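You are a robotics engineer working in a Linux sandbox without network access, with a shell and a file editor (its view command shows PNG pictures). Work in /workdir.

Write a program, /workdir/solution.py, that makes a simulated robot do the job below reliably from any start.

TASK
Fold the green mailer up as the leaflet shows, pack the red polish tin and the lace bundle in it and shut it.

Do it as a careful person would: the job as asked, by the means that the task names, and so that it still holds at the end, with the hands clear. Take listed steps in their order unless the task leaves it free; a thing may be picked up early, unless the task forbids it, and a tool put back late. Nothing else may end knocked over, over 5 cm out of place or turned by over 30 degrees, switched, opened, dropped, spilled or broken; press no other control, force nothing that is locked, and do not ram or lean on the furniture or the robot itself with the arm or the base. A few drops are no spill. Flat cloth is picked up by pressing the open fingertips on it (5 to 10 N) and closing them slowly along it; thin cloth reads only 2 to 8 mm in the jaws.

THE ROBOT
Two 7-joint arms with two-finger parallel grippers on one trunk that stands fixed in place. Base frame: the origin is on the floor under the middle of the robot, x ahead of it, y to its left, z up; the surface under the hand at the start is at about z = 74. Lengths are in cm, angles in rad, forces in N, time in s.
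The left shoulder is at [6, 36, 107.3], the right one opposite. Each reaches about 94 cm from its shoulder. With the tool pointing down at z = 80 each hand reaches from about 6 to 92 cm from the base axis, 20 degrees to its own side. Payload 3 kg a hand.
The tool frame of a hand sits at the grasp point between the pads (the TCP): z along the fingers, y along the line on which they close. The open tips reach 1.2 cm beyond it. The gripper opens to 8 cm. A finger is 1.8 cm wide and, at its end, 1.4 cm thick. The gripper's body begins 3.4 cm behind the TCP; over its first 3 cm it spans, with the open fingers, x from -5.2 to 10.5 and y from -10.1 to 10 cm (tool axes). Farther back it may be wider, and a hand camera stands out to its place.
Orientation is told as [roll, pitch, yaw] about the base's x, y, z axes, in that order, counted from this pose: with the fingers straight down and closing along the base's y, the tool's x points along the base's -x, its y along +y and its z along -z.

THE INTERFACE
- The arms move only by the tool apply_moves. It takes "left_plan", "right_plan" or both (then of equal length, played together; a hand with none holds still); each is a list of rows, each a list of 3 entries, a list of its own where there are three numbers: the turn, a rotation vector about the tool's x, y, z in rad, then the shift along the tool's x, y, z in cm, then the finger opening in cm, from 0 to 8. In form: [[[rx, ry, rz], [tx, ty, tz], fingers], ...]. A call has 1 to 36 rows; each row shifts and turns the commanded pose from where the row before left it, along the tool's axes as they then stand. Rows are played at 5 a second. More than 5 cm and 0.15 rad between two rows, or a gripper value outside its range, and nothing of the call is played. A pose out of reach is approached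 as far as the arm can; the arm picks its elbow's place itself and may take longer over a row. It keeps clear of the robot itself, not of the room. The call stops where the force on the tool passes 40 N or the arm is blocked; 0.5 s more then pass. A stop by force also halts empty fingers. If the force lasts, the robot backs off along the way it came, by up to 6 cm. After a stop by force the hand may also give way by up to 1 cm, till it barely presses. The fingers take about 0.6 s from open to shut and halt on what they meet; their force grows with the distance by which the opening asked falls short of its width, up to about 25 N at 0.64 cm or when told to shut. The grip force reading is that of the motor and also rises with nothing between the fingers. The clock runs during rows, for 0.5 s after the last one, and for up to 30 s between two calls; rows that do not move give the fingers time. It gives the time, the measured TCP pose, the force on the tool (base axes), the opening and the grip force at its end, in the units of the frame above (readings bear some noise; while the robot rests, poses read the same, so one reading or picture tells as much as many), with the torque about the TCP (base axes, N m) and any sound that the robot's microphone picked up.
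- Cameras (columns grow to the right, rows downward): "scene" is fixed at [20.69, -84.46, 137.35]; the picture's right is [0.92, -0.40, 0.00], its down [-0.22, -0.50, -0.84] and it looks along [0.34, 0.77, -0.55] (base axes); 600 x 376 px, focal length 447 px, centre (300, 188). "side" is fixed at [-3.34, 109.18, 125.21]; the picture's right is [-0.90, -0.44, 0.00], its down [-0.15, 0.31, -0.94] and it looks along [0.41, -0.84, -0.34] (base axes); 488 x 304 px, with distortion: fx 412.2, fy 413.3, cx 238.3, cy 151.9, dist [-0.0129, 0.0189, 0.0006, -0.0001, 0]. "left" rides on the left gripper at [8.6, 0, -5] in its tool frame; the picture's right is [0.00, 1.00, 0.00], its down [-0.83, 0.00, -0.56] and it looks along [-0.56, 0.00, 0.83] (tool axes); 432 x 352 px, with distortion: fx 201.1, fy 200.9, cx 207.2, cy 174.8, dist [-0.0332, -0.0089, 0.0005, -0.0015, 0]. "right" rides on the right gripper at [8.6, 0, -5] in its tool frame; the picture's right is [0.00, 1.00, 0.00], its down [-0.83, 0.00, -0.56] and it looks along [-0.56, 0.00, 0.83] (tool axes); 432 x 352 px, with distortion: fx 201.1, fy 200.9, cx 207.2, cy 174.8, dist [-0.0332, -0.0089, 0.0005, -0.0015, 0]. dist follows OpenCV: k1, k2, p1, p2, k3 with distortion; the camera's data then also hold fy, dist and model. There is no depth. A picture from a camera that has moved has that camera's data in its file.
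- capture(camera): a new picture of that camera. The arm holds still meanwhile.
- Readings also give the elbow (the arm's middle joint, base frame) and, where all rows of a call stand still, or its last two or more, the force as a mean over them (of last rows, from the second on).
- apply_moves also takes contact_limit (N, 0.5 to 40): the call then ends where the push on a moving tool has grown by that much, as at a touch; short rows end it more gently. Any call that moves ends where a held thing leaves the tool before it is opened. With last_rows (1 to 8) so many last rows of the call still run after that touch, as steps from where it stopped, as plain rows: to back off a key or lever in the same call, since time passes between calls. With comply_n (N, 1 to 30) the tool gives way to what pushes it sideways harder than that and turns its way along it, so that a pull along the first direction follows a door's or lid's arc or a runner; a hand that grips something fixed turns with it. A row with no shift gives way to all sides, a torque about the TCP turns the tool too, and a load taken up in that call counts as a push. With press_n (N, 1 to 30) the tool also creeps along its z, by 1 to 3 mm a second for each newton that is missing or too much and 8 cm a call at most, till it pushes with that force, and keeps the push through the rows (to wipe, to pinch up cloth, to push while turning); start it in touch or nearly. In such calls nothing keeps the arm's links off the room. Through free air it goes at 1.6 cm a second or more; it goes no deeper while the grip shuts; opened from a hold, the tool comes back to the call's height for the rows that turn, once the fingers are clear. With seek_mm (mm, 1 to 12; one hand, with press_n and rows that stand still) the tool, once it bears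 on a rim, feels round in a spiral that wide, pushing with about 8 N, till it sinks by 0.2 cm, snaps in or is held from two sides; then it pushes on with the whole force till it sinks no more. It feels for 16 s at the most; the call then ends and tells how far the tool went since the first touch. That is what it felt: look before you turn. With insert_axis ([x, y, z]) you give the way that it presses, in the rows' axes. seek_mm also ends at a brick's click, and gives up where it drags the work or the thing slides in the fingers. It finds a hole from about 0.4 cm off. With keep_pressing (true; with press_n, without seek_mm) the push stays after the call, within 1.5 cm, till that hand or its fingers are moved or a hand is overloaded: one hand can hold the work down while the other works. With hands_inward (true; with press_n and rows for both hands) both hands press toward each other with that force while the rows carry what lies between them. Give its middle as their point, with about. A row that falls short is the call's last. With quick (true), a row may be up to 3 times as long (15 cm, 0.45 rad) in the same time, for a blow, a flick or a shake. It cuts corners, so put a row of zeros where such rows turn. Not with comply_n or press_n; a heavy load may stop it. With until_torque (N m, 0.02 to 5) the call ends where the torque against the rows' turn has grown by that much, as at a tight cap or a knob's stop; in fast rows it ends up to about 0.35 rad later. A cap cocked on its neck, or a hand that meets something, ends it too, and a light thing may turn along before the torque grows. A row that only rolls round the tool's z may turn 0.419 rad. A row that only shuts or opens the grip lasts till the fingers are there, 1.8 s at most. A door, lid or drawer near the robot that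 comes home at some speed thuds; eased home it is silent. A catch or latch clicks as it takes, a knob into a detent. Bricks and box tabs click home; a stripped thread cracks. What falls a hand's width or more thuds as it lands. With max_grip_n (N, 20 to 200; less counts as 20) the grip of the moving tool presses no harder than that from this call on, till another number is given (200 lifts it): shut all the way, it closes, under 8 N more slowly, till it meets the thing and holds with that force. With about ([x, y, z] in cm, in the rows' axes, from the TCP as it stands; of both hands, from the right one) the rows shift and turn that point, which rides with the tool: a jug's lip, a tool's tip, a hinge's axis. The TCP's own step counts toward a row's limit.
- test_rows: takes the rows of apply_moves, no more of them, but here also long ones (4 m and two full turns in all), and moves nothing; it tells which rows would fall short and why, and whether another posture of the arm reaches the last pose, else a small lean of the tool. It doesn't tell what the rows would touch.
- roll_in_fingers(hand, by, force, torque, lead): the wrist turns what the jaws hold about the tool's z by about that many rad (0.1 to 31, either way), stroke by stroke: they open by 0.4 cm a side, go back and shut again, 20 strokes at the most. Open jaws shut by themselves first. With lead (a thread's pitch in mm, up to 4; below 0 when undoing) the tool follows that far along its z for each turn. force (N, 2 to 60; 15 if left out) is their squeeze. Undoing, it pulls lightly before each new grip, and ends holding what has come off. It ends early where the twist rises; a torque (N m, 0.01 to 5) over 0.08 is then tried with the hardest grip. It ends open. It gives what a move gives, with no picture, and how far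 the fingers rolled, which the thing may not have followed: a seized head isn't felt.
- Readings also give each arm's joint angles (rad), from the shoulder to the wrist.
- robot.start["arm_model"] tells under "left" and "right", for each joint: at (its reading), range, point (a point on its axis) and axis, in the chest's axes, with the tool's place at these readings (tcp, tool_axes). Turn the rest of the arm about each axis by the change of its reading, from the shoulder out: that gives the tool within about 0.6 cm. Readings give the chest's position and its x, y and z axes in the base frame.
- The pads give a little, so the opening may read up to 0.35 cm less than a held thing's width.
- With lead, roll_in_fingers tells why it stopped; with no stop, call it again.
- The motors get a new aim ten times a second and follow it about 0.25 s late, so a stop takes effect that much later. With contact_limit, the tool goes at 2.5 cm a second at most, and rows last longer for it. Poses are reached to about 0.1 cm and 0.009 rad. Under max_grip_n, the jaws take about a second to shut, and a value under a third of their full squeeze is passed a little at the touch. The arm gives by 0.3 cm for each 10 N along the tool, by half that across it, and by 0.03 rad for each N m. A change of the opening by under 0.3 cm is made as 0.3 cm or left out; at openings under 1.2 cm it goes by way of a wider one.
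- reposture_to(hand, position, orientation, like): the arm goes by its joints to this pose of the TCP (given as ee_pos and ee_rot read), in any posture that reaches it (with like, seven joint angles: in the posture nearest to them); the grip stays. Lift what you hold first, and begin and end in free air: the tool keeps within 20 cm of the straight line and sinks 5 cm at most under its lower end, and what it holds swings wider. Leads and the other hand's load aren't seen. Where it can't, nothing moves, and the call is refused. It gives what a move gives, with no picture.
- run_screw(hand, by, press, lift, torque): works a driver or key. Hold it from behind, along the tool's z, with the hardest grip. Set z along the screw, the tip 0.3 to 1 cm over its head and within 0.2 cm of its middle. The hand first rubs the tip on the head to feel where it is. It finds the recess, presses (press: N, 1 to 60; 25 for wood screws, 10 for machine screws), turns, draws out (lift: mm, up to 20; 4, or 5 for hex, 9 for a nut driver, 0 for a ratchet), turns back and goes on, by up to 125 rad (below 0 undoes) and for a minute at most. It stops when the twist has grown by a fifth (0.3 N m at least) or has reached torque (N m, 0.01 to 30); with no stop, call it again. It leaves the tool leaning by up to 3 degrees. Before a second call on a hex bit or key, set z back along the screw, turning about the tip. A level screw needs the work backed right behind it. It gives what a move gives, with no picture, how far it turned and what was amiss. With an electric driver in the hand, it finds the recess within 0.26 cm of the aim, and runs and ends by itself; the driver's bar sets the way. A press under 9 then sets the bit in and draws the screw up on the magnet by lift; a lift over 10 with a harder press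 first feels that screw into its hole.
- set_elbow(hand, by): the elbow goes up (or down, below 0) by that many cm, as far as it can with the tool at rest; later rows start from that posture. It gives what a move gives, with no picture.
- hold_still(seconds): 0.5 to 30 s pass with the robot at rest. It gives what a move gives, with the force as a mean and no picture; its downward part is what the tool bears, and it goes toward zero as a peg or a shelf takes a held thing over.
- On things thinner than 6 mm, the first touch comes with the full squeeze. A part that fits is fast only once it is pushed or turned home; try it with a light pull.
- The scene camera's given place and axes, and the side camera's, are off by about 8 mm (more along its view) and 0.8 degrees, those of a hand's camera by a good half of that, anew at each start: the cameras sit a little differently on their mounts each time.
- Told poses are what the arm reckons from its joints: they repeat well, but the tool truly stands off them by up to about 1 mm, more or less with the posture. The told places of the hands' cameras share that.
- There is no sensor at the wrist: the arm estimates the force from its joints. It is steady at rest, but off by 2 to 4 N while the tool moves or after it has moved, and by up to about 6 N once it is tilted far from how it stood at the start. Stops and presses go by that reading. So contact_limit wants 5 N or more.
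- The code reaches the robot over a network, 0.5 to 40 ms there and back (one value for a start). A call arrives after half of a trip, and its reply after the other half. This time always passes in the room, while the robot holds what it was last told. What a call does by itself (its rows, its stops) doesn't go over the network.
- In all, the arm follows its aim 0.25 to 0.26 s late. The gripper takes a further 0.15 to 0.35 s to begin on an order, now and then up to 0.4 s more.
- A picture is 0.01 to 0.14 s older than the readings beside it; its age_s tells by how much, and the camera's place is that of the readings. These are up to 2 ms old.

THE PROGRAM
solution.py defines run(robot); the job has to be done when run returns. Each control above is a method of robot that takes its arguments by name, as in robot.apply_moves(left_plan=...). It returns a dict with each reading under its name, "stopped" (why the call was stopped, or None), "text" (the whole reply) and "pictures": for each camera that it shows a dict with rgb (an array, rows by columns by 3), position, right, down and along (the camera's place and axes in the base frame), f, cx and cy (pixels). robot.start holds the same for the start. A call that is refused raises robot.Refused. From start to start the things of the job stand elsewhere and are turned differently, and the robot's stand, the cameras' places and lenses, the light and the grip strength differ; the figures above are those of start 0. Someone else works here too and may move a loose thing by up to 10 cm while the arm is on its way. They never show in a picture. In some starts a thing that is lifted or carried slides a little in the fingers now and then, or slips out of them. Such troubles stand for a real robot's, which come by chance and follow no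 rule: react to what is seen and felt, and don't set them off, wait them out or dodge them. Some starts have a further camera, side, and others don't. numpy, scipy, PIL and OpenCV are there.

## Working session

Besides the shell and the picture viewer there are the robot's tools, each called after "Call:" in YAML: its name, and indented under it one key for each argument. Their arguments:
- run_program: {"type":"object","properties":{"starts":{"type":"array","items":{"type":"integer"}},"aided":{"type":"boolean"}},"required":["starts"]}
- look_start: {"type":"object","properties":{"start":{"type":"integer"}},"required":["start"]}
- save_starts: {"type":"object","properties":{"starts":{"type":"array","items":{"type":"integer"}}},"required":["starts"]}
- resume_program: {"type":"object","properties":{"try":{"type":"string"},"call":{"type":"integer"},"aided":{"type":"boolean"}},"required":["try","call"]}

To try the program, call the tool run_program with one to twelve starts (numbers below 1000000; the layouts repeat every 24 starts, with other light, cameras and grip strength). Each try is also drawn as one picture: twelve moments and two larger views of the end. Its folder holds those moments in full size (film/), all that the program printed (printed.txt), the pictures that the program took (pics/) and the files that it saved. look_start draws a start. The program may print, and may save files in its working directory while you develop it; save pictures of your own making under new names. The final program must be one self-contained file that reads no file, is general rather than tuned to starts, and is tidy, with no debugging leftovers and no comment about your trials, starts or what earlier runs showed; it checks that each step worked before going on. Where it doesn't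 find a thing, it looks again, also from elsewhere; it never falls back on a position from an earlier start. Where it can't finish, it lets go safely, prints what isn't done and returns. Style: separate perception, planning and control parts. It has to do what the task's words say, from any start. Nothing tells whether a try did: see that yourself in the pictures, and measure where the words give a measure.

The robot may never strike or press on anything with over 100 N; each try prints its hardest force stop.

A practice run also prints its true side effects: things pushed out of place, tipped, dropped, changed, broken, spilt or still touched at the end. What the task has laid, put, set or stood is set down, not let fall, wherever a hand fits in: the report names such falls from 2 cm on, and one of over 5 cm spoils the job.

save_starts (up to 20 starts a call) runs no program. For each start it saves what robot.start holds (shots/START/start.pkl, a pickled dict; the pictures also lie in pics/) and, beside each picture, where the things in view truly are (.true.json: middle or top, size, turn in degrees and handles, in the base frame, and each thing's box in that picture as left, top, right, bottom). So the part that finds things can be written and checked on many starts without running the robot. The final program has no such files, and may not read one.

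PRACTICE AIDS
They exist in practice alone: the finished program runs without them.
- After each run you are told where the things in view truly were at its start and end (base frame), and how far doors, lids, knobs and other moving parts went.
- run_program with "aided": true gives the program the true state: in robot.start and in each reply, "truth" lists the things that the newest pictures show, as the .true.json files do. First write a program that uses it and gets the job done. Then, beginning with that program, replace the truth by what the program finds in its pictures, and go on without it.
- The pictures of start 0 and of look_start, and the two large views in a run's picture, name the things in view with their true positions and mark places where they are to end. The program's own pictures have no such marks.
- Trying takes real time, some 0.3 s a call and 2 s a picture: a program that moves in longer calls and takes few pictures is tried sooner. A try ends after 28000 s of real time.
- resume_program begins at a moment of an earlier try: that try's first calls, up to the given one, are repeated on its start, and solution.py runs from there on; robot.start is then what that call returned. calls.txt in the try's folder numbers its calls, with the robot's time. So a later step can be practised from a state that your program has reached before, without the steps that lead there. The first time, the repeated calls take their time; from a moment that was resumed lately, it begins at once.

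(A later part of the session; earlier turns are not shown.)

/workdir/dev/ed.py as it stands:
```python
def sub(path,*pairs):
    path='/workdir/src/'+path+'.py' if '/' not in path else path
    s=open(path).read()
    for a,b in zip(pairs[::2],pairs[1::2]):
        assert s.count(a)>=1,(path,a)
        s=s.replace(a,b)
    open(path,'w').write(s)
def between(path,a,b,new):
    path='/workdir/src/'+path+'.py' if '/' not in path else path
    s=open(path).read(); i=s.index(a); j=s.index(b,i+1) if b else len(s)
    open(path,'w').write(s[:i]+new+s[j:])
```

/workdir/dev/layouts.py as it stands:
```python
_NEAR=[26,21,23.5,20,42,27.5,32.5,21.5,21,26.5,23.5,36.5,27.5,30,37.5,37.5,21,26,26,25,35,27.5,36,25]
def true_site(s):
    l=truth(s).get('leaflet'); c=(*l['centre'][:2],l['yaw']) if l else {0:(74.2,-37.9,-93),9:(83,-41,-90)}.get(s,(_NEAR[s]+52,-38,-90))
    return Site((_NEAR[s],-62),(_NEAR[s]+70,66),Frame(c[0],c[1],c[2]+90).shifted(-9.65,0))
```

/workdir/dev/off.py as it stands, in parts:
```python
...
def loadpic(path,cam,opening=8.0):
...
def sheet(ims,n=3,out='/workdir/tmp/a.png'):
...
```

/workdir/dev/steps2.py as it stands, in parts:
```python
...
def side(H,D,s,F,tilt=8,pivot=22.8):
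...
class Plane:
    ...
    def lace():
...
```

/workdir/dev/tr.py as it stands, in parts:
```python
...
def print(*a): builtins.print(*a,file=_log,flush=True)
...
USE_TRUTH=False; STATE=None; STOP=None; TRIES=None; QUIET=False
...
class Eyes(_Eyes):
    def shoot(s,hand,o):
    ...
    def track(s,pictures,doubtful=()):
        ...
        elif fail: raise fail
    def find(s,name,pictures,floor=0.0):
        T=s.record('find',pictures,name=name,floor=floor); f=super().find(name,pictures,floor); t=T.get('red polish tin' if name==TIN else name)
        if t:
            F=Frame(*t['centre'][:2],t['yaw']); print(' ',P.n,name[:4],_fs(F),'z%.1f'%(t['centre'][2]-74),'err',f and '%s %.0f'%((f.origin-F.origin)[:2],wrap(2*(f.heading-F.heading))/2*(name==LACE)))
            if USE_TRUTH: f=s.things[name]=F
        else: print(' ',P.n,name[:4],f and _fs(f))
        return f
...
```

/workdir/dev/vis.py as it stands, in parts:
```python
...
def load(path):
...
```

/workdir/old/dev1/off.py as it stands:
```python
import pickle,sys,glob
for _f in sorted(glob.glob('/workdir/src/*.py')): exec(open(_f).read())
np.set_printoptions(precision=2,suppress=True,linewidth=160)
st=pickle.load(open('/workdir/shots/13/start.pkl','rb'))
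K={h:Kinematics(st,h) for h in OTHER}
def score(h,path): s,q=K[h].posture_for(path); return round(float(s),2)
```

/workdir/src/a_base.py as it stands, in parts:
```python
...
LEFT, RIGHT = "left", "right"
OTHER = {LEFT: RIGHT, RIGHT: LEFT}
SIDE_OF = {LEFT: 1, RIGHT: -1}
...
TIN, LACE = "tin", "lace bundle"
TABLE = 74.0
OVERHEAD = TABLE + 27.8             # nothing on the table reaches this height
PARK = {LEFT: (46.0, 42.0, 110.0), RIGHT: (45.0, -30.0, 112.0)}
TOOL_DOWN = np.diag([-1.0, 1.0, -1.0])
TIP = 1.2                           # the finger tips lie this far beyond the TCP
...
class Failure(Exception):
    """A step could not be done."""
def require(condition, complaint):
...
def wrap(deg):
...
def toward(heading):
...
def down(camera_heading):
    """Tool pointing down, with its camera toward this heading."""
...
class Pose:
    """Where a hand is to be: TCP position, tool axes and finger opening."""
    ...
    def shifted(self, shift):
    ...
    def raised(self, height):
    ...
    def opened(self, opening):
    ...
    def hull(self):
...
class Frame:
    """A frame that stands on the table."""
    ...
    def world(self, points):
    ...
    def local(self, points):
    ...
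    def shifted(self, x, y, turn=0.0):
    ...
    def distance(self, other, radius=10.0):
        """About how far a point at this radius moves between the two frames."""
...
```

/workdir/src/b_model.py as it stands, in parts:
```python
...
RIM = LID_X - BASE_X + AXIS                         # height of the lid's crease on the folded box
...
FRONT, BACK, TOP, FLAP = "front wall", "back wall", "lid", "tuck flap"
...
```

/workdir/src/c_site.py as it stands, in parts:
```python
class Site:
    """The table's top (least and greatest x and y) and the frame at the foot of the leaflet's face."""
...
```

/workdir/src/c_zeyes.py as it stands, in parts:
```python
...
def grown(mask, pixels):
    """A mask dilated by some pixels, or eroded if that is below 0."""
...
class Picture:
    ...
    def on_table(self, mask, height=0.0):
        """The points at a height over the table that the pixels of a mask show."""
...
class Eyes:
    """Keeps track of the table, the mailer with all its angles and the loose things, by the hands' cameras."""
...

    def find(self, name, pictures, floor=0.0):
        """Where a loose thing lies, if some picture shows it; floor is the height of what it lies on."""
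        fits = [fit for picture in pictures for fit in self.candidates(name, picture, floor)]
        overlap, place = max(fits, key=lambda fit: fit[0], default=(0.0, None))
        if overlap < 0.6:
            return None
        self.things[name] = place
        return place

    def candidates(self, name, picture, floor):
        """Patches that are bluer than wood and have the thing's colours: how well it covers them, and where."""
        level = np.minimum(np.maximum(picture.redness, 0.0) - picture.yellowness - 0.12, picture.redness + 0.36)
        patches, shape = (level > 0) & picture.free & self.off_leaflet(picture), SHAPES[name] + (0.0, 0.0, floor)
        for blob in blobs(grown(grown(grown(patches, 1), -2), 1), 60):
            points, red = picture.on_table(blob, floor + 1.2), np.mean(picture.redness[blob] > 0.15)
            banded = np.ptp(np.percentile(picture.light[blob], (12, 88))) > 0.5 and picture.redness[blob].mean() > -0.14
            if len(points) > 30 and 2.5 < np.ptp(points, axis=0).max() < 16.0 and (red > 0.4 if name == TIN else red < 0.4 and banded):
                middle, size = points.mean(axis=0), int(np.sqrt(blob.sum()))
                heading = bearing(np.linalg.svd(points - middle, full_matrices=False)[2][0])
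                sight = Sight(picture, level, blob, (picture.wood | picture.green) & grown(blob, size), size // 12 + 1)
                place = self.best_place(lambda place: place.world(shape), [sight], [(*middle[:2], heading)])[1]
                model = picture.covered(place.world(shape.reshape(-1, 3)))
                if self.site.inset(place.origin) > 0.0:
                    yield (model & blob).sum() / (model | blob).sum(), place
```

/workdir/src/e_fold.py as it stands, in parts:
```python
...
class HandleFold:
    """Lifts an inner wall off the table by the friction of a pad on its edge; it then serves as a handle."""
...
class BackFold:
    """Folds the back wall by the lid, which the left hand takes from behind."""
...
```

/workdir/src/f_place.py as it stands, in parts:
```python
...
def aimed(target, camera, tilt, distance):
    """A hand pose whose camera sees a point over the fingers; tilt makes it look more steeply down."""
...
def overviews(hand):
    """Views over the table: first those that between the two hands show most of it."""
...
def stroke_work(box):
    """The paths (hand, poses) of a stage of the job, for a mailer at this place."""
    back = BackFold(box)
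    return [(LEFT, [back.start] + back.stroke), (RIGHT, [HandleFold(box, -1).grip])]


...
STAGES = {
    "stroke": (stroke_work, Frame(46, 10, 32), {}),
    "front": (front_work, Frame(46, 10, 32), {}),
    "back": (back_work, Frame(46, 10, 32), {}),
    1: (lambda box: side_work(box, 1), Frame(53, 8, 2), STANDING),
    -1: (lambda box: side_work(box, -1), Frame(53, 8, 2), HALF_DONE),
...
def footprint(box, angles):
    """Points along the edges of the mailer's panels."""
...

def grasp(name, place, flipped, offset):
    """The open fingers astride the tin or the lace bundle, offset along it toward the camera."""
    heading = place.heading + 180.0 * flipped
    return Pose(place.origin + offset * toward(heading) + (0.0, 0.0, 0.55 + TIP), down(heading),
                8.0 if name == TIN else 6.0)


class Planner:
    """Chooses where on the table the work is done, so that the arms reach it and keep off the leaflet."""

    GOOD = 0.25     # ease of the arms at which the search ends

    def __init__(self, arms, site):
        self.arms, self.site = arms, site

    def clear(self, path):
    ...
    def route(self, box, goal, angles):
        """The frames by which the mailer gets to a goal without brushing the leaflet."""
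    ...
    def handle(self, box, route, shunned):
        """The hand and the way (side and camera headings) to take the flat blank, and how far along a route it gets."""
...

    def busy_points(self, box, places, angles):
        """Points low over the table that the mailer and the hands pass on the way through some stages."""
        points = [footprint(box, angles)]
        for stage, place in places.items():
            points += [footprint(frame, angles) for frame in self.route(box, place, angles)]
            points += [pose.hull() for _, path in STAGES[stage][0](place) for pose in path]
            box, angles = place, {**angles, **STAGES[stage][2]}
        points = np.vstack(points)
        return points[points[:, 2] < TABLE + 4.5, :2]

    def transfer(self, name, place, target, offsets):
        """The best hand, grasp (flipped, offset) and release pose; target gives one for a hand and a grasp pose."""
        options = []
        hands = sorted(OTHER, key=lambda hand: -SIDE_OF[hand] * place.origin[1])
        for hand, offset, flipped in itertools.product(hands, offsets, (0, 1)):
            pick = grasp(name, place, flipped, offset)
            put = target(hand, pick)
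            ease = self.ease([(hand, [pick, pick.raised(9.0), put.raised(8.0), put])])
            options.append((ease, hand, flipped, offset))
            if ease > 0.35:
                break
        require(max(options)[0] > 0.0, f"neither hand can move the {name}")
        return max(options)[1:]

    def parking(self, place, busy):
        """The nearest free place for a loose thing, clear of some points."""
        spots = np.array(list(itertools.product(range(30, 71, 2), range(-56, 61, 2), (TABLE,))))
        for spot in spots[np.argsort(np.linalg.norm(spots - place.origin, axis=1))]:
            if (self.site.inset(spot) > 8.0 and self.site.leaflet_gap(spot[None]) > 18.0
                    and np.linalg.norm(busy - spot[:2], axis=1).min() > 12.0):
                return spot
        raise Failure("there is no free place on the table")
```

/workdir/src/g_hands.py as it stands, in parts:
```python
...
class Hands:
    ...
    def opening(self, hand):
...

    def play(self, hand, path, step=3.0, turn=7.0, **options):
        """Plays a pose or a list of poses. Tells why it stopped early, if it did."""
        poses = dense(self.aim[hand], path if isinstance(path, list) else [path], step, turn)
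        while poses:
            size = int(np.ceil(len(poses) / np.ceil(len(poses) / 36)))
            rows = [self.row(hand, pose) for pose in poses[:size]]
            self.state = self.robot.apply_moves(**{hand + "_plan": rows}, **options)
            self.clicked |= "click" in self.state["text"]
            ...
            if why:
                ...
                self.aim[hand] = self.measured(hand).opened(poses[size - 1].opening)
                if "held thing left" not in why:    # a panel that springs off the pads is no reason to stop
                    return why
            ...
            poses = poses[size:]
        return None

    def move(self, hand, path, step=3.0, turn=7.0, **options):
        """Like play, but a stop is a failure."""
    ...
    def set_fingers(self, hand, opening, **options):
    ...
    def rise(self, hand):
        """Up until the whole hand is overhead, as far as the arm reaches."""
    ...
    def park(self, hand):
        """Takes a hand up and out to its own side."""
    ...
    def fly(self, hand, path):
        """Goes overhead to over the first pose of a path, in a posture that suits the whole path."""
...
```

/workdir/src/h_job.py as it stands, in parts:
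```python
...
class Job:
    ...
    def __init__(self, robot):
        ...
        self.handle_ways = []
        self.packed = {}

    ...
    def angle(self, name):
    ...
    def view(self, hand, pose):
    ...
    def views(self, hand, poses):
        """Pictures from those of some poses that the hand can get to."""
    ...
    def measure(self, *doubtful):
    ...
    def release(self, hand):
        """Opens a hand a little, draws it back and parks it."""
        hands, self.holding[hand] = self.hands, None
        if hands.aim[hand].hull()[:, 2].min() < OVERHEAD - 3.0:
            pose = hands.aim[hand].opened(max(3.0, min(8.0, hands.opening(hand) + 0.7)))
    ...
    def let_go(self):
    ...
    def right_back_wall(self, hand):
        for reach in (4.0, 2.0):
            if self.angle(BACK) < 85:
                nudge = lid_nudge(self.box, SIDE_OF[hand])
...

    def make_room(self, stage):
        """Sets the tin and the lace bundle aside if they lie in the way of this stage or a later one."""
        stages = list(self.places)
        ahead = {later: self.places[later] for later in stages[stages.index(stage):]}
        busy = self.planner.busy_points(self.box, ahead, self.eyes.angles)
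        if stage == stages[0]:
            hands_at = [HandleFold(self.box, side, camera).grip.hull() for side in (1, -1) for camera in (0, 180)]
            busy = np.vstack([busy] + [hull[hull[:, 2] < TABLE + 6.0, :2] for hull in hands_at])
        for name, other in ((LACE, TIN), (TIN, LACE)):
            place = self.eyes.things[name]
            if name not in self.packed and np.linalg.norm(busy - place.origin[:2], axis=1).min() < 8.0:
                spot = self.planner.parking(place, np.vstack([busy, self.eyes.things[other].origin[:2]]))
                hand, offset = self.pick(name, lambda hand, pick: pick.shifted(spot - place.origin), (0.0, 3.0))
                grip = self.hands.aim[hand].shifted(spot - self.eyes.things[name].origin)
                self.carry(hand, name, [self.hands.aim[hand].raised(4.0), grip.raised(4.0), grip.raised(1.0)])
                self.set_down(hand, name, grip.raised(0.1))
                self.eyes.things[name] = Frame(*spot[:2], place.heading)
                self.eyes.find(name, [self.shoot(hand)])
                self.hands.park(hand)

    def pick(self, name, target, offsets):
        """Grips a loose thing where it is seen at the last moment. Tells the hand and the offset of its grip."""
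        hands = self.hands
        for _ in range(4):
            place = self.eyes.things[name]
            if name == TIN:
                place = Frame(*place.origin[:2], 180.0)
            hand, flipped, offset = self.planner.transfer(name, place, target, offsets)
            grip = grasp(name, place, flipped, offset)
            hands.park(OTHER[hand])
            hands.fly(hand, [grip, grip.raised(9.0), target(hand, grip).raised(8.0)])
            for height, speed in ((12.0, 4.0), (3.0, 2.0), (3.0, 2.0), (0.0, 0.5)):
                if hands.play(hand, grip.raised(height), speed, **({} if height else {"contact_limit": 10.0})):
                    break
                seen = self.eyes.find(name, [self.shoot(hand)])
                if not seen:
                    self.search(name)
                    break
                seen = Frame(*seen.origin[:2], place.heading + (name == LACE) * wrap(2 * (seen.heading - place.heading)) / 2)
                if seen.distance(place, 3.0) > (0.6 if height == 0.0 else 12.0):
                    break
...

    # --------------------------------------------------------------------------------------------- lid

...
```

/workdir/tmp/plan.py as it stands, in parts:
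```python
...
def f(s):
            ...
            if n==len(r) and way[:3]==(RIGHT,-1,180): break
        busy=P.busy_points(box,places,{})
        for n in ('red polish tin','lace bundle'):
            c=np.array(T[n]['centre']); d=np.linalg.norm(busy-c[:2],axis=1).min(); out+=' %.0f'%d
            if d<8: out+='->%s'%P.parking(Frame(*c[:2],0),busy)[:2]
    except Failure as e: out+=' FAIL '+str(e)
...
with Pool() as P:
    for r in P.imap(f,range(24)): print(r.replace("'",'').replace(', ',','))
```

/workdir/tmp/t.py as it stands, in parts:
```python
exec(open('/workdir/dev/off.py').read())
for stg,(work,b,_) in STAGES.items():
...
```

View /workdir/tmp/a.png

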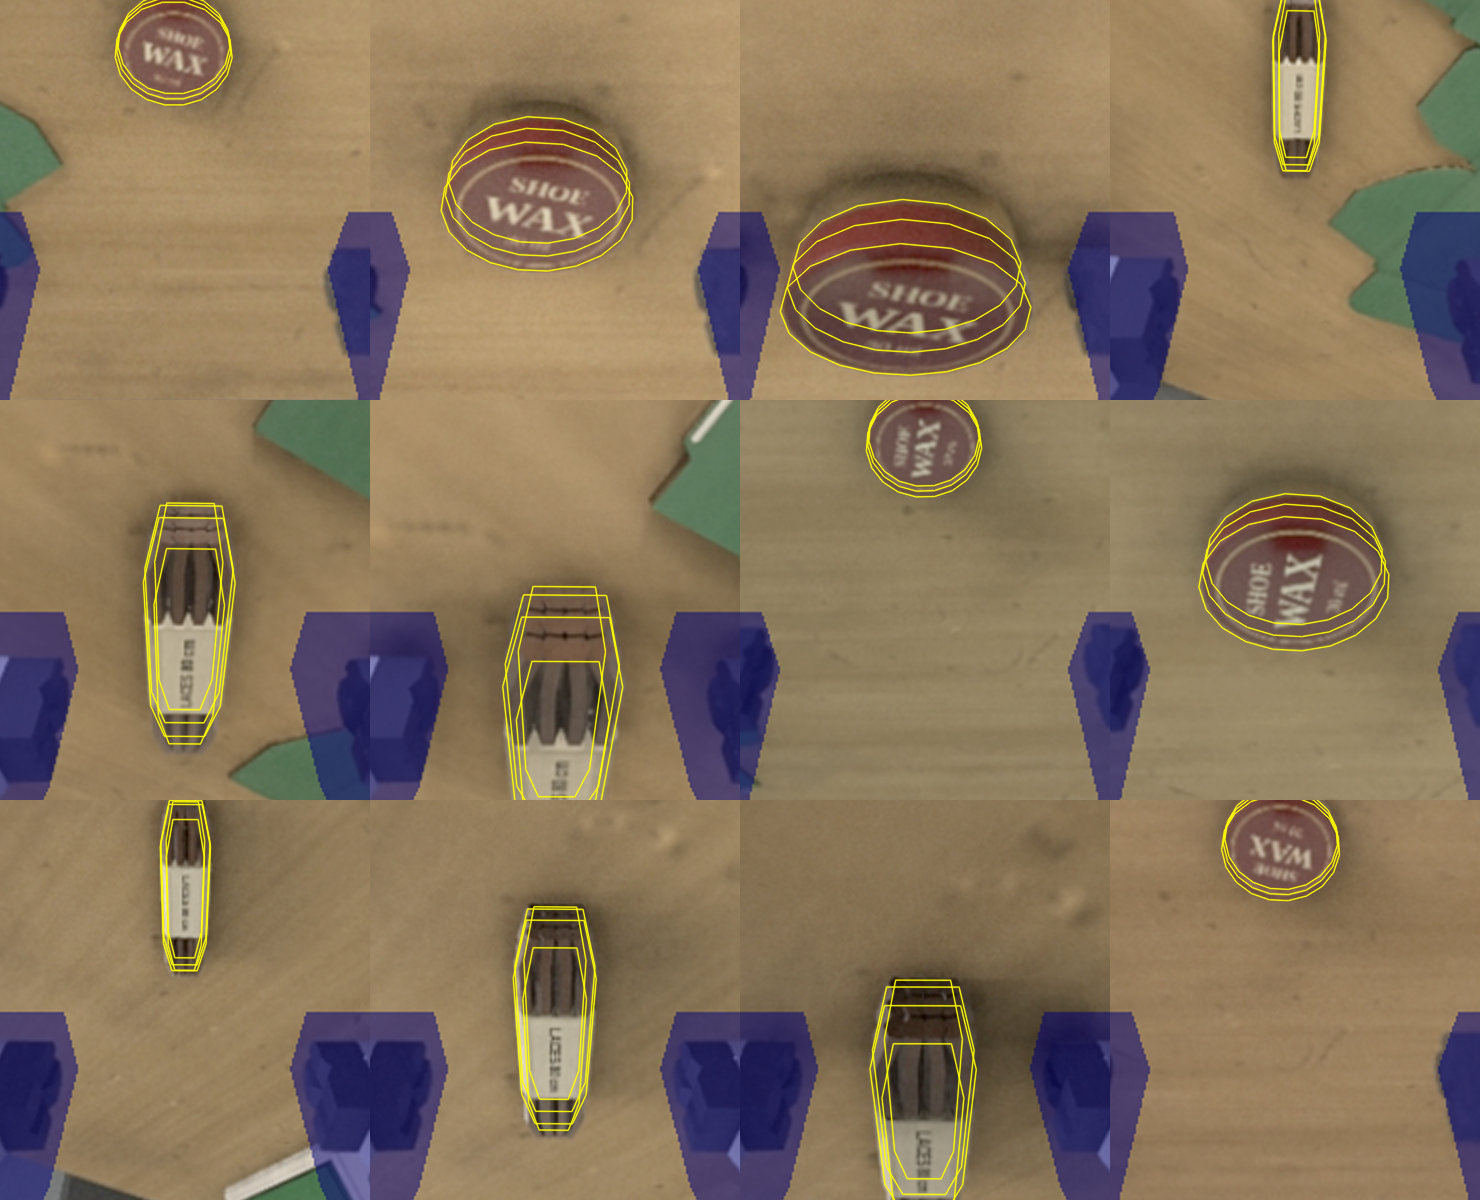

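```bash
cd /workdir; cat >> dev/off.py <<'E'
def rundir(r): return sorted(glob.glob('/workdir/runs/%s*'%r))[-1]
def picmap(d):
    """call number -> picture file"""
    caps=[int(l.split()[0]) for l in open(d+'/calls.txt') if 'capture' in l]
    fs=sorted((f for f in glob.glob(d+'/pics/*.png') if not f.split('/')[-1].startswith('000_')),key=lambda f:int(f.split('/')[-1].split('_')[0]))
    return dict(zip(caps[::-1],fs[::-1]))
def replay(d,r,M=None):
    """Eyes and pictures as they were for a record"""
    M=M or picmap(d); E=Eyes(None)
    for h,(m,w) in r['cams'].items(): E.cameras[h].mount,E.cameras[h].wood=m,w
    E.box=Frame(*r['box']); E.angles=dict(r['angles']); E.moved=set(r['moved']); E.site=Site(*r['site'][:2],Frame(*r['site'][2]))
    P=[loadpic(M[n],E.cameras[h],o) for n,h,o in r['pics']]
    for p,t in zip(P,r['pics']): p.name='%d %s'%t[:2]
    return E,P
def records(d): return pickle.load(open(d+'/rec.pkl','rb'))
E
cat > dev/pic.py <<'E'
# pic.py RUN call... -> tmp/a.png
exec(open('/workdir/dev/off.py').read())
d=rundir(sys.argv[1]); M=picmap(d); ims=[]
for a in sys.argv[2:]:
    f=M[min(M,key=lambda n:abs(n-int(a)))] if a[0]!='f' else sorted(glob.glob(d+'/film/*.png'))[int(a[1:])]
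    im=cv2.resize(cv2.imread(f),(490,400) if a[0]!='f' else (490,400)); im=(255*(im/255.)**.7).astype(np.uint8); cv2.putText(im,a+' '+f.split('_')[-1][:-4],(3,14),0,.5,(0,255,255)); ims.append(im)
sheet(ims,min(3,len(ims)))
E
python3 dev/pic.py 081 414 420 421 442 447 457; sed -n 432,436p runs/081_start13/calls.txt; grep -n "pack\|def put\|lace" old/dev1/steps2.py | head -20
```

```text
432 689.8 s apply_moves
433 695.5 s apply_moves
434 697.0 s apply_moves
435 697.7 s apply_moves
436 700.2 s apply_moves
251:def pack(H,D):
252:    M=D.look('pack',('scene','left','right')); me=RIGHT
253:    def lace():
254:        L=D.T['lace bundle']; c=np.array(L['centre']); h=L['yaw']; h=h if abs(wrap(h-210))<90 else h+180; print(L)
256:    pick=lace()
258:    H.fly(me,[pick,pick.raised(20),put(-2.2,9)]); H.move(me,pick.raised(8)); D.look('above',('scene',me)); pick=lace(); H.move(me,pick.raised(3)); D.look('above',('scene',me)); pick=lace(); H.move(me,pick.raised(3)); H.tare(me); H.move(me,pick,1); D.look('astride',('scene',me)); lace(); H.move(me,[pick.opened(0)]*3,max_grip_n=20); D.look('gripped',('scene',me))
260:    H.move(me,[put(-1.9,3),put(-2,2.2)],.6); D.look('down',('scene',me)); print(M.local(D.T['lace bundle']['centre']))
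261:    H.move(me,[put(-2,2.2,3.1)]*4+[put(-2.2,9,3.1)],1); M=D.look('put',('scene',me)); print(M.local(D.T['lace bundle']['centre']),D.T['lace bundle']['yaw']); H.park(me)
```

View /workdir/tmp/a.png

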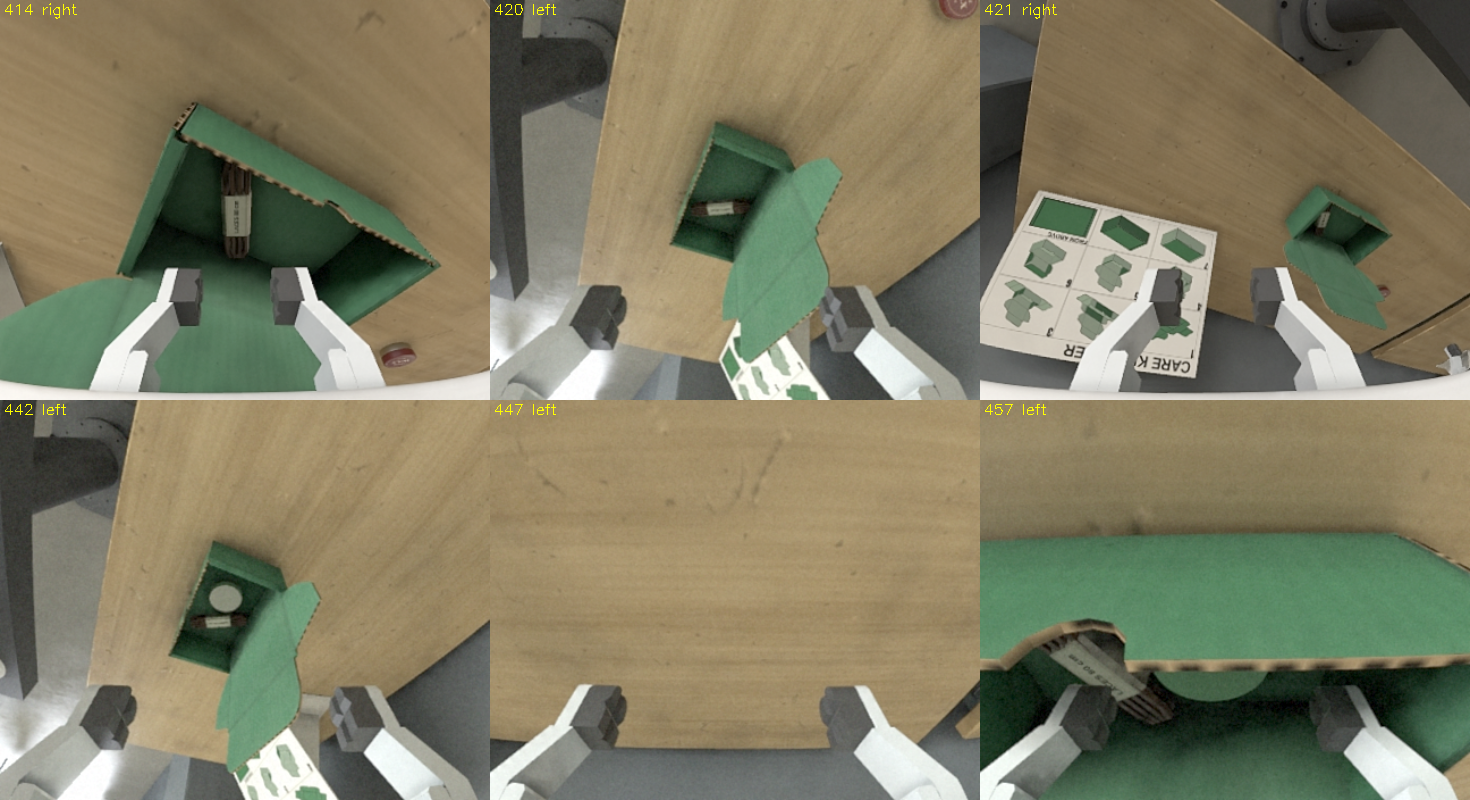

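```bash
cd /workdir
python3 - <<'E'
exec(open('/workdir/dev/ed.py').read())
between('h_job','    def make_room(self','    # --------------------------------------------------------------------------------------------- lid','''    def make_room(self, stage):
        """Sets the tin and the lace bundle aside if they lie in the way of this stage or a later one."""
        stages = list(self.places)
        ahead = {later: self.places[later] for later in stages[stages.index(stage):]}
        busy = self.planner.busy_points(self.box, ahead, self.eyes.angles)
        for name, other in ((LACE, TIN), (TIN, LACE)):
            place = self.eyes.things[name]
            if np.linalg.norm(busy - place.origin[:2], axis=1).min() < 8.0:
                spot = self.planner.parking(place, np.vstack([busy, self.eyes.things[other].origin[:2]]))
                hand = self.pick(name, 0.0, lambda hand, grip: parking_way(spot, grip))
                self.carry(hand, parking_way(spot, self.hands.aim[hand])[:-1])
                self.set_down(hand, self.hands.aim[hand].raised(0.1 - CARRIED), 1.5)
                self.eyes.things[name] = Frame(*spot[:2], place.heading)
                self.find(name, hand)
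                self.hands.park(hand)

    def find(self, name, hand):
        """Measures a loose thing with a hand's camera; if it isn't there, looks for it from several places."""
        if self.eyes.find(name, [self.shoot(hand)]):
            return True
        self.search(name)
        return False

    def search(self, name):
        self.let_go()
        for hand in sorted(OTHER, key=lambda hand: (hand == LEFT) != (name == TIN)):
            self.hands.park(OTHER[hand])
            if any(self.eyes.find(name, [picture]) for picture in self.views(hand, overviews(hand))):
                return
        raise Failure(f"the {name} is nowhere to be seen")

    def pick(self, name, offset, way):
        """Grips a loose thing where it is seen at the last moment, with a hand that can take it along a way."""
        hands, things = self.hands, self.eyes.things
        for _ in range(5):
            place = things[name]
            hand, turn = self.planner.transfer(name, place, offset, way)
            grip = grasp(name, place, turn, offset)
            hands.park(OTHER[hand])
            hands.fly(hand, [grip.raised(9.0), grip] + way(hand, grip))
            for height, step, leeway in ((9.0, 4.0, 2.5), (3.0, 2.0, 1.0), (3.0, 2.0, 0.5), (0.0, 0.5, 0.6)):
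                stopped = hands.play(hand, grip.raised(height), step, **({} if height else {"contact_limit": 10.0}))
                if stopped or not self.find(name, hand) or things[name].distance(place, 3.0) > leeway:
                    break
                place, grip = things[name], grasp(name, things[name], turn, offset)
            else:
                hands.move(hand, [grip] + [grip.opened(0.0)] * 3, max_grip_n=20.0)
                self.holding[hand], self.trail = name, [hands.aim[hand]]
                if self.has_thing(hand):
                    return hand
                self.holding[hand] = None
                hands.set_fingers(hand, grip.opening, max_grip_n=200.0)
            hands.rise(hand)
            self.find(name, hand)
        raise Failure(f"the {name} could not be gripped")

    def has_thing(self, hand):
        return abs(self.hands.opening(hand) - self.WIDTH[self.holding[hand]]) < 0.8

    def carry(self, hand, path):
        for pose in path:
            why = self.hands.play(hand, pose.opened(0.0), 2.0, 6.0, despite_loss=False)
            require(self.has_thing(hand), f"the {self.holding[hand]} slipped out of the fingers")
            require(not why, f"the {hand} hand was stopped: {why}")
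            self.trail.append(self.hands.aim[hand])

    def set_down(self, hand, pose, leeway):
        """Lowers what the hand holds until it touches, and lets go if that is near enough to a pose."""
        hands, name = self.hands, self.holding[hand]
        hands.play(hand, pose.opened(0.0), 0.4, contact_limit=12.0)
        require(hands.aim[hand].p[2] - pose.p[2] < leeway, f"the {name} met something on its way down")
        free = hands.aim[hand].opened(self.WIDTH[name] + 0.7)
        hands.play(hand, [free] * 4 + [free.raised(8.0)], 1.0, max_grip_n=200.0)
        self.holding[hand] = None

    def put_back(self, hand):
        """Returns a loose thing along the way that it came."""
        if self.has_thing(hand):
            self.hands.play(hand, self.trail[:0:-1], 2.0, 6.0)
            self.set_down(hand, self.trail[0].raised(0.1), np.inf)
        self.hands.play(hand, [self.hands.aim[hand]], max_grip_n=200.0)

    def look_inside(self):
        """How many things lie in the box, and on which side of it."""
        self.let_go()
        picture = self.view(LEFT, aimed(self.box.origin, self.box.heading + 180.0, 20.0, 38.0))
        self.eyes.track([picture, self.shoot(RIGHT)])
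        return self.eyes.contents(picture)

    def pack(self, name):
        count, taken = self.look_inside()
        if count <= len(self.packed):
            offset = 3.0 if name == LACE else 0.0

            def way(hand, grip):
                return packing_way(self.box, name, -taken or SIDE_OF[hand], grip, offset)

            hand = self.pick(name, offset, way)
            grip = self.hands.aim[hand]
            self.carry(hand, way(hand, grip)[:-3])
            here = self.hands.aim[hand]
            held = self.eyes.find(name, [self.shoot(hand)], here.p[2] - grip.p[2], remember=False)
            if held:
                offset = np.clip((here.p - held.origin) @ here.rot[:, 0], offset - 1.0, offset + 1.0)
            self.carry(hand, way(hand, grip)[-3:-2])
            self.measure()
            self.carry(hand, way(hand, grip)[-3:-1])
            self.set_down(hand, way(hand, grip)[-1], 0.7)
            count, _ = self.look_inside()
        if count > len(self.packed):
            self.packed.append(name)

''')
sub('h_job','self.packed = {}','self.packed, self.trail = [], []','''        hands, self.holding[hand] = self.hands, None
''','''        if self.holding[hand] in self.WIDTH:
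            self.put_back(hand)
        hands, self.holding[hand] = self.hands, None
''','''        for reach in (4.0, 2.0):
            if self.angle(BACK) < 85:''','''        for reach, least in ((4.0, 85), (2.0, 82)):
            if self.angle(BACK) < least:''')
sub('g_hands','def play(self, hand, path, step=3.0, turn=7.0, **options):','def play(self, hand, path, step=3.0, turn=7.0, despite_loss=True, **options):',
'if "held thing left" not in why:    # a panel that springs off the pads is no reason to stop','if not (despite_loss and "held thing left" in why):    # a panel may well spring off the pads')
between('f_place','def grasp(','class Planner','''def grasp(name, place, turn, offset):
    """The open fingers astride the tin or the lace bundle, offset along it toward the camera."""
    heading = place.heading + turn
    return Pose(place.origin + offset * toward(heading) + (0.0, 0.0, 0.55 + TIP), down(heading),
                8.0 if name == TIN else 6.0)


def parking_way(spot, grip):
    goal = grip.shifted((spot - grip.p) * (1, 1, 0))
    return [grip.raised(CARRIED), goal.raised(CARRIED), goal]


def packing_way(box, name, side, grip, offset):
    """Low round the lid's wing, over the rim from the front, and down into one half of the box.

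    The hand's body has to stay over the rim and off the lid; so the lace bundle goes in aslant, held near its end.
    """
    slot = box.shifted(-1.2, 3.4 * side, 180) if name == TIN else box.shifted(0.25, 3.2 * side, 180 - 29 * side)
    put = grasp(name, slot, 0.0, offset).raised(1.65)
    x, y, z = box.local(grip.raised(CARRIED).p)
    if x > -18.0:
        low = [Pose(box.world((x, np.sign(y) * max(abs(y), 28.0), z)), grip.rot, 0.0),
               Pose(box.world((-9.0, np.sign(y) * 26.0, z)), put.rot, 0.0)]
    else:
        low = [Pose(box.world((-20.0, np.clip(y, -26.0, 26.0), z)), put.rot, 0.0)]
    return [grip.raised(CARRIED)] + low + [
        low[-1].raised(8.0 - CARRIED), put.raised(6.4).shifted(box.rot @ (-4.0, 0.0, 0.0)), put.raised(5.6), put]


''')
between('f_place','    def busy_points(','    def parking(','''    def busy_points(self, box, places, angles):
        """Points low over the table that the mailer and the hands pass on the way through some stages."""
        points = [footprint(box, angles)]
        if angles[BACK] < 60:
            points += [HandleFold(box, side, camera).grip.hull() for side in (1, -1) for camera in (0, 180)]
        for stage, place in places.items():
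            angles = {**angles, **STAGES[stage][2]}
            points += [footprint(frame, angles) for frame in self.route(box, place, angles)]
            points += [pose.hull() for _, path in STAGES[stage][0](place) for pose in path]
            box = place
        points = np.vstack(points)
        return points[points[:, 2] < TABLE + 4.5, :2]

    def transfer(self, name, place, offset, way):
        """The hand, and its turn against a loose thing, that can best take it along a way."""
        options = []
        hands = sorted(OTHER, key=lambda hand: -SIDE_OF[hand] * place.origin[1])
        for hand, turn in itertools.product(hands, (0, 180) if name == LACE else (0, 45, -45, 90, -90, 180)):
            grip = grasp(name, place, turn, offset)
            ease = self.ease([(hand, [grip.raised(9.0), grip] + way(hand, grip))])
            options.append((ease * (1.0 if hand == hands[0] else 0.2), hand, turn))
            if options[-1][0] > 0.35:
                break
        require(max(options)[0] > 0.0, f"neither hand can move the {name}")
        return max(options)[1:]

''')
sub('f_place','''    back = BackFold(box)
    return [(LEFT, [back.start] + back.stroke), (RIGHT, [HandleFold(box, -1).grip])]''','''    back, handle = BackFold(box), HandleFold(box, -1)
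    return [(LEFT, [back.start] + back.stroke), (RIGHT, [handle.start, handle.grip]), (LEFT, [handle.holder])]''')
sub('a_base','PARK = {','CARRIED = 3.0                       # how high the loose things are carried over the table\nPARK = {')
between('c_zeyes','    def find(self, name','    def candidates(','''    def find(self, name, pictures, floor=0.0, remember=True):
        """Where a loose thing lies, if some picture shows it; floor is the height of its underside."""
        fits = [fit for picture in pictures for fit in self.candidates(name, picture, floor)]
        overlap, place = max(fits, key=lambda fit: fit[0], default=(0.0, None))
        if overlap < 0.6:
            return None
        heading = self.things[name].heading if name in self.things else 180.0
        place = Frame(*place.origin[:2], heading + (name == LACE) * wrap(2.0 * (place.heading - heading)) / 2.0)
        if remember:
            self.things[name] = place
        return place

    def contents(self, picture):
        """From a picture into the open box: how many things' worth of its floor is covered, and on which side."""
        floor, rim = (picture.covered(self.box.world([(x, y, z) for x in (-5.0, 5.0) for y in (-8.4, 8.4)]))
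                      for z in (1.5, RIM))
        covered = grown(grown(floor & rim & picture.free & ~picture.green, -1), 1)
        self.area = area = 10.0 * 16.8 * covered.sum() / floor.sum()
        count = int(area > 10.0) + int(area > 32.0)
        return count, int(np.sign(self.box.local(picture.on_table(covered, 1.5))[:, 1].mean())) if count else 0

''')
sub('/workdir/dev/tr.py','def find(s,name,pictures,floor=0.0):','''def contents(s,p):
        r=super().contents(p); print('  contents',r,'%.0f'%s.area); return r
    def find(s,name,pictures,floor=0.0,remember=True):''','super().find(name,pictures,floor)','super().find(name,pictures,floor,remember)',"            if USE_TRUTH: f=s.things[name]=F\n","",
"t['yaw']); print(' ',P.n,name[:4]","t['yaw'])\n            if not f or not remember or f.distance(F,0)>.3: print(' ',P.n,name[:4]")
s=open('/workdir/tmp/plan.py').read()
s=s.replace("busy=P.busy_points(box,places,{})","busy=P.busy_points(box,places,{BACK:0})").replace("            if d<8: out+='->%s'%P.parking(Frame(*c[:2],0),busy)[:2]","""            nm=TIN if 'tin' in n else LACE; pl=Frame(*c[:2],180 if nm==TIN else 180+wrap(2*(T[n]['yaw']-180))/2)
            if d<8: spot=P.parking(pl,busy); out+='->%s'%spot[:2]; out+=str(P.transfer(nm,pl,0,lambda h,g:parking_way(spot,g))); pl=Frame(*spot[:2],pl.heading)
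            o=3.*(nm==LACE); out+=str(P.transfer(nm,pl,o,lambda h,g:packing_way(places[-1],nm,SIDE_OF[h],g,o)))""").replace("""r.replace("'",'')""","""r.replace("'",'').replace('right','R').replace('left','L')""")
open('/workdir/tmp/plan.py','w').write(s)
E
export OMP_NUM_THREADS=1; time python3 tmp/plan.py
```

```text
0 (45,11,18) =0.46 (46,13,37)0.42 =0.42 (53,8,2)0.34 (50,8,7)0.27 (53,26,2)0.25 | (R,-1,180,-90) 10/10 2->[64. 48.](L,0)(L,0) 0->[ 38. -24.] FAIL neither hand can move the lace bundle 28s
1 (36,15,-11) (46,13,32)0.48 (43,13,37)0.36 =0.42 (53,8,2)0.34 (50,5,-3)0.30 (53,26,2)0.25 | (R,-1,180,-90) 10/10 2->[46. 56.](L,0)(L,0) 13(L,180) 27s
2 (38,-9,20) (46,10,32)0.49 (43,10,32)0.40 =0.46 (53,8,2)0.34 (53,8,7)0.30 (53,23,-8)0.28 | (R,-1,180,-90) 10/10 0->[32. 46.](L,0)(L,45) 4->[ 36. -46.](R,0)(R,180) 22s
3 (49,1,-15) (46,10,27)0.46 (46,13,37)0.42 =0.42 (53,8,2)0.34 (50,8,7)0.27 (47,-4,-13)0.31 | (R,-1,180,-90) 10/10 0->[32. 46.](L,0)(L,45) 11(R,0) 23s
4 (59,7,21) (52,10,32)0.52 (52,10,27)0.42 (52,10,42)0.35 (53,8,2)0.34 (56,8,2)0.28 =0.48 | (R,-1,180,-90) 10/10 4->[64. 46.](L,0)(L,0) 5->[ 58. -38.](R,0)(R,0) 9s
5 (41,-3,-26) (46,10,32)0.49 (43,10,32)0.40 =0.46 (53,8,2)0.34 (53,8,7)0.30 (50,14,-13)0.27 | (R,-1,180,-90) 10/10 1->[66. 44.](L,0)(L,0) 8(R,0) 13s
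6 (60,6,-17) (46,10,32)0.49 =0.46 =0.46 (53,8,2)0.34 (53,8,7)0.30 (50,11,-8)0.28 | (R,-1,180,-90) 10/10 1->[42. 52.](L,0)(L,0) 5->[ 54. -38.](R,0)(R,0) 7s
7 (51,-6,-16) (46,10,32)0.49 =0.46 =0.46 (53,8,2)0.34 (53,8,7)0.30 (50,11,-3)0.31 | (R,-1,180,-90) 10/10 2->[30. 42.](L,-45) FAIL neither hand can move the tin 9s
8 (36,13,1) (43,10,27)0.47 (40,13,42)0.30 =0.32 (53,8,-3)0.34 (50,8,-8)0.30 (50,26,7)0.18 | (R,-1,180,-90) 10/10 0->[64. 50.](L,0)(L,0) 3->[ 42. -36.](R,0)(R,0) 23s
9 (57,-2,-71) (46,10,32)0.49 =0.46 =0.46 (53,8,2)0.34 (53,8,7)0.30 (50,11,-8)0.28 | (R,-1,0,-90) 14/20 | (R,-1,0,-90) 10/10 | (R,-1,180,-90) 10/10 1->[36. 44.](L,0)(L,0) 10(R,0) 12s
10 (41,-2,7) (43,10,32)0.47 (46,13,32)0.41 =0.43 (53,8,2)0.34 (50,8,-8)0.30 (53,23,2)0.27 | (R,-1,180,-90) 7/10 | (L,1,0,-90) 10/10 | (R,-1,180,-90) 10/10 0->[38. 48.](L,0)(L,0) 2->[ 38. -44.](R,0)(R,0) 22s
11 (63,10,-95) (49,10,32)0.47 (46,10,32)0.46 =0.46 (53,8,2)0.34 (53,8,7)0.30 (50,8,-3)0.30 | (R,-1,180,-90) 14/20 | (L,1,180,-90) 20/20 | (R,-1,180,-90) 10/10 2->[46. 54.](L,0)(L,0) 11(R,0) 11s
12 (41,-6,-33) (46,10,32)0.49 (43,10,32)0.40 =0.46 (53,8,2)0.34 (53,8,7)0.30 (50,14,-13)0.27 | (R,-1,180,-90) 10/10 0->[38. 46.](L,0)(L,0) 8->[ 42. -38.](R,0)(R,0) 13s
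13 (51,9,7) (46,10,32)0.49 (43,7,27)0.44 =0.47 (53,8,2)0.34 (53,8,7)0.30 (50,11,-8)0.28 | (R,-1,180,-90) 10/10 5->[66. 44.](L,0)(L,0) 7->[ 42. -30.](R,180)(R,180) 8s
14 (52,14,-18) (49,10,32)0.47 =0.47 (49,10,37)0.41 (53,8,2)0.34 (53,8,7)0.30 (53,8,-3)0.37 | (R,-1,0,-90) 10/10 | (R,-1,180,-90) 10/10 3->[46. 54.](L,0)(L,0) 4->[ 58. -38.](R,0)(R,0) 8s
15 (61,-3,42) (49,10,32)0.47 =0.47 (49,10,37)0.41 (53,8,2)0.34 (53,8,7)0.30 (53,8,-3)0.37 | (L,1,0,-90) 10/10 | (R,-1,180,-90) 10/10 0->[64. 46.](L,0)(L,0) 3->[ 56. -38.](R,0)(R,0) 7s
16 (45,4,-15) (46,13,52)0.50 (40,19,32)0.31 =0.38 (53,8,2)0.34 (53,26,-8)0.10 (53,26,2)0.25 | (L,1,180,-90) 10/10 | (R,-1,180,-90) 10/10 0->[38. 52.](L,0)(L,0) 6->[ 30. -36.] FAIL neither hand can move the lace bundle 30s
17 (58,5,66) (46,10,32)0.49 (46,10,37)0.47 =0.41 (53,8,2)0.34 (53,8,7)0.30 (50,14,-13)0.27 | (L,1,0,-90) 10/10 | (R,-1,180,-90) 10/10 0->[36. 44.](L,0)(L,0) 4->[ 46. -34.](R,0)(R,180) 15s
18 (44,-13,-8) (46,10,32)0.49 (43,10,32)0.40 =0.46 (53,8,2)0.34 (53,5,2)0.26 (47,-4,-13)0.31 | (R,-1,180,-90) 20/20 0->[66. 44.](L,0)(L,0) 2->[36. 46.] FAIL neither hand can move the lace bundle 24s
19 (45,-11,121) (46,10,32)0.49 =0.46 =0.46 (53,8,2)0.34 (53,8,7)0.30 (53,11,2)0.40 | (L,-1,180,-90) 1/10 | (R,1,180,-90) 7/10 | (R,-1,180,-90) 10/10 0->[36. 44.](L,0)(L,0) 9(R,0) 10s
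20 (52,-9,119) (46,10,32)0.49 =0.46 =0.46 (53,8,2)0.34 (53,8,7)0.30 (50,8,-3)0.30 | (R,1,180,-90) 7/10 | (R,-1,180,-90) 10/10 0->[66. 44.](L,0)(L,0) 6->[ 56. -38.](R,0)(R,0) 8s
21 (55,10,153) (43,7,27)0.47 (43,16,42)0.32 =0.39 (53,8,-3)0.34 (50,8,-8)0.30 (50,26,7)0.18 | (R,1,180,-90) 7/10 | (L,1,0,-90) 1/10 | (L,1,0,-90) 1/10 | (L,1,0,-90) 10/10 3->[62. 52.](L,0)(L,0) 13(R,180) 28s
22 (54,1,7) (46,10,32)0.49 =0.46 =0.46 (53,8,2)0.34 (53,8,7)0.30 (50,8,-3)0.30 | (R,-1,180,-90) 10/10 1->[66. 44.](L,0)(L,0) 9(R,180) 6s
23 (45,2,115) (46,10,32)0.49 (43,10,32)0.40 =0.46 (53,8,2)0.34 (50,8,7)0.27 (47,-4,-13)0.31 | (R,1,180,-90) 7/10 | (L,1,0,-90) 10/10 | (R,-1,180,-90) 10/10 8->[38. 46.](L,0)(L,0) 10(R,180) 26s
real	3m19.083s
user	6m24.841s
sys	0m0.116s
```

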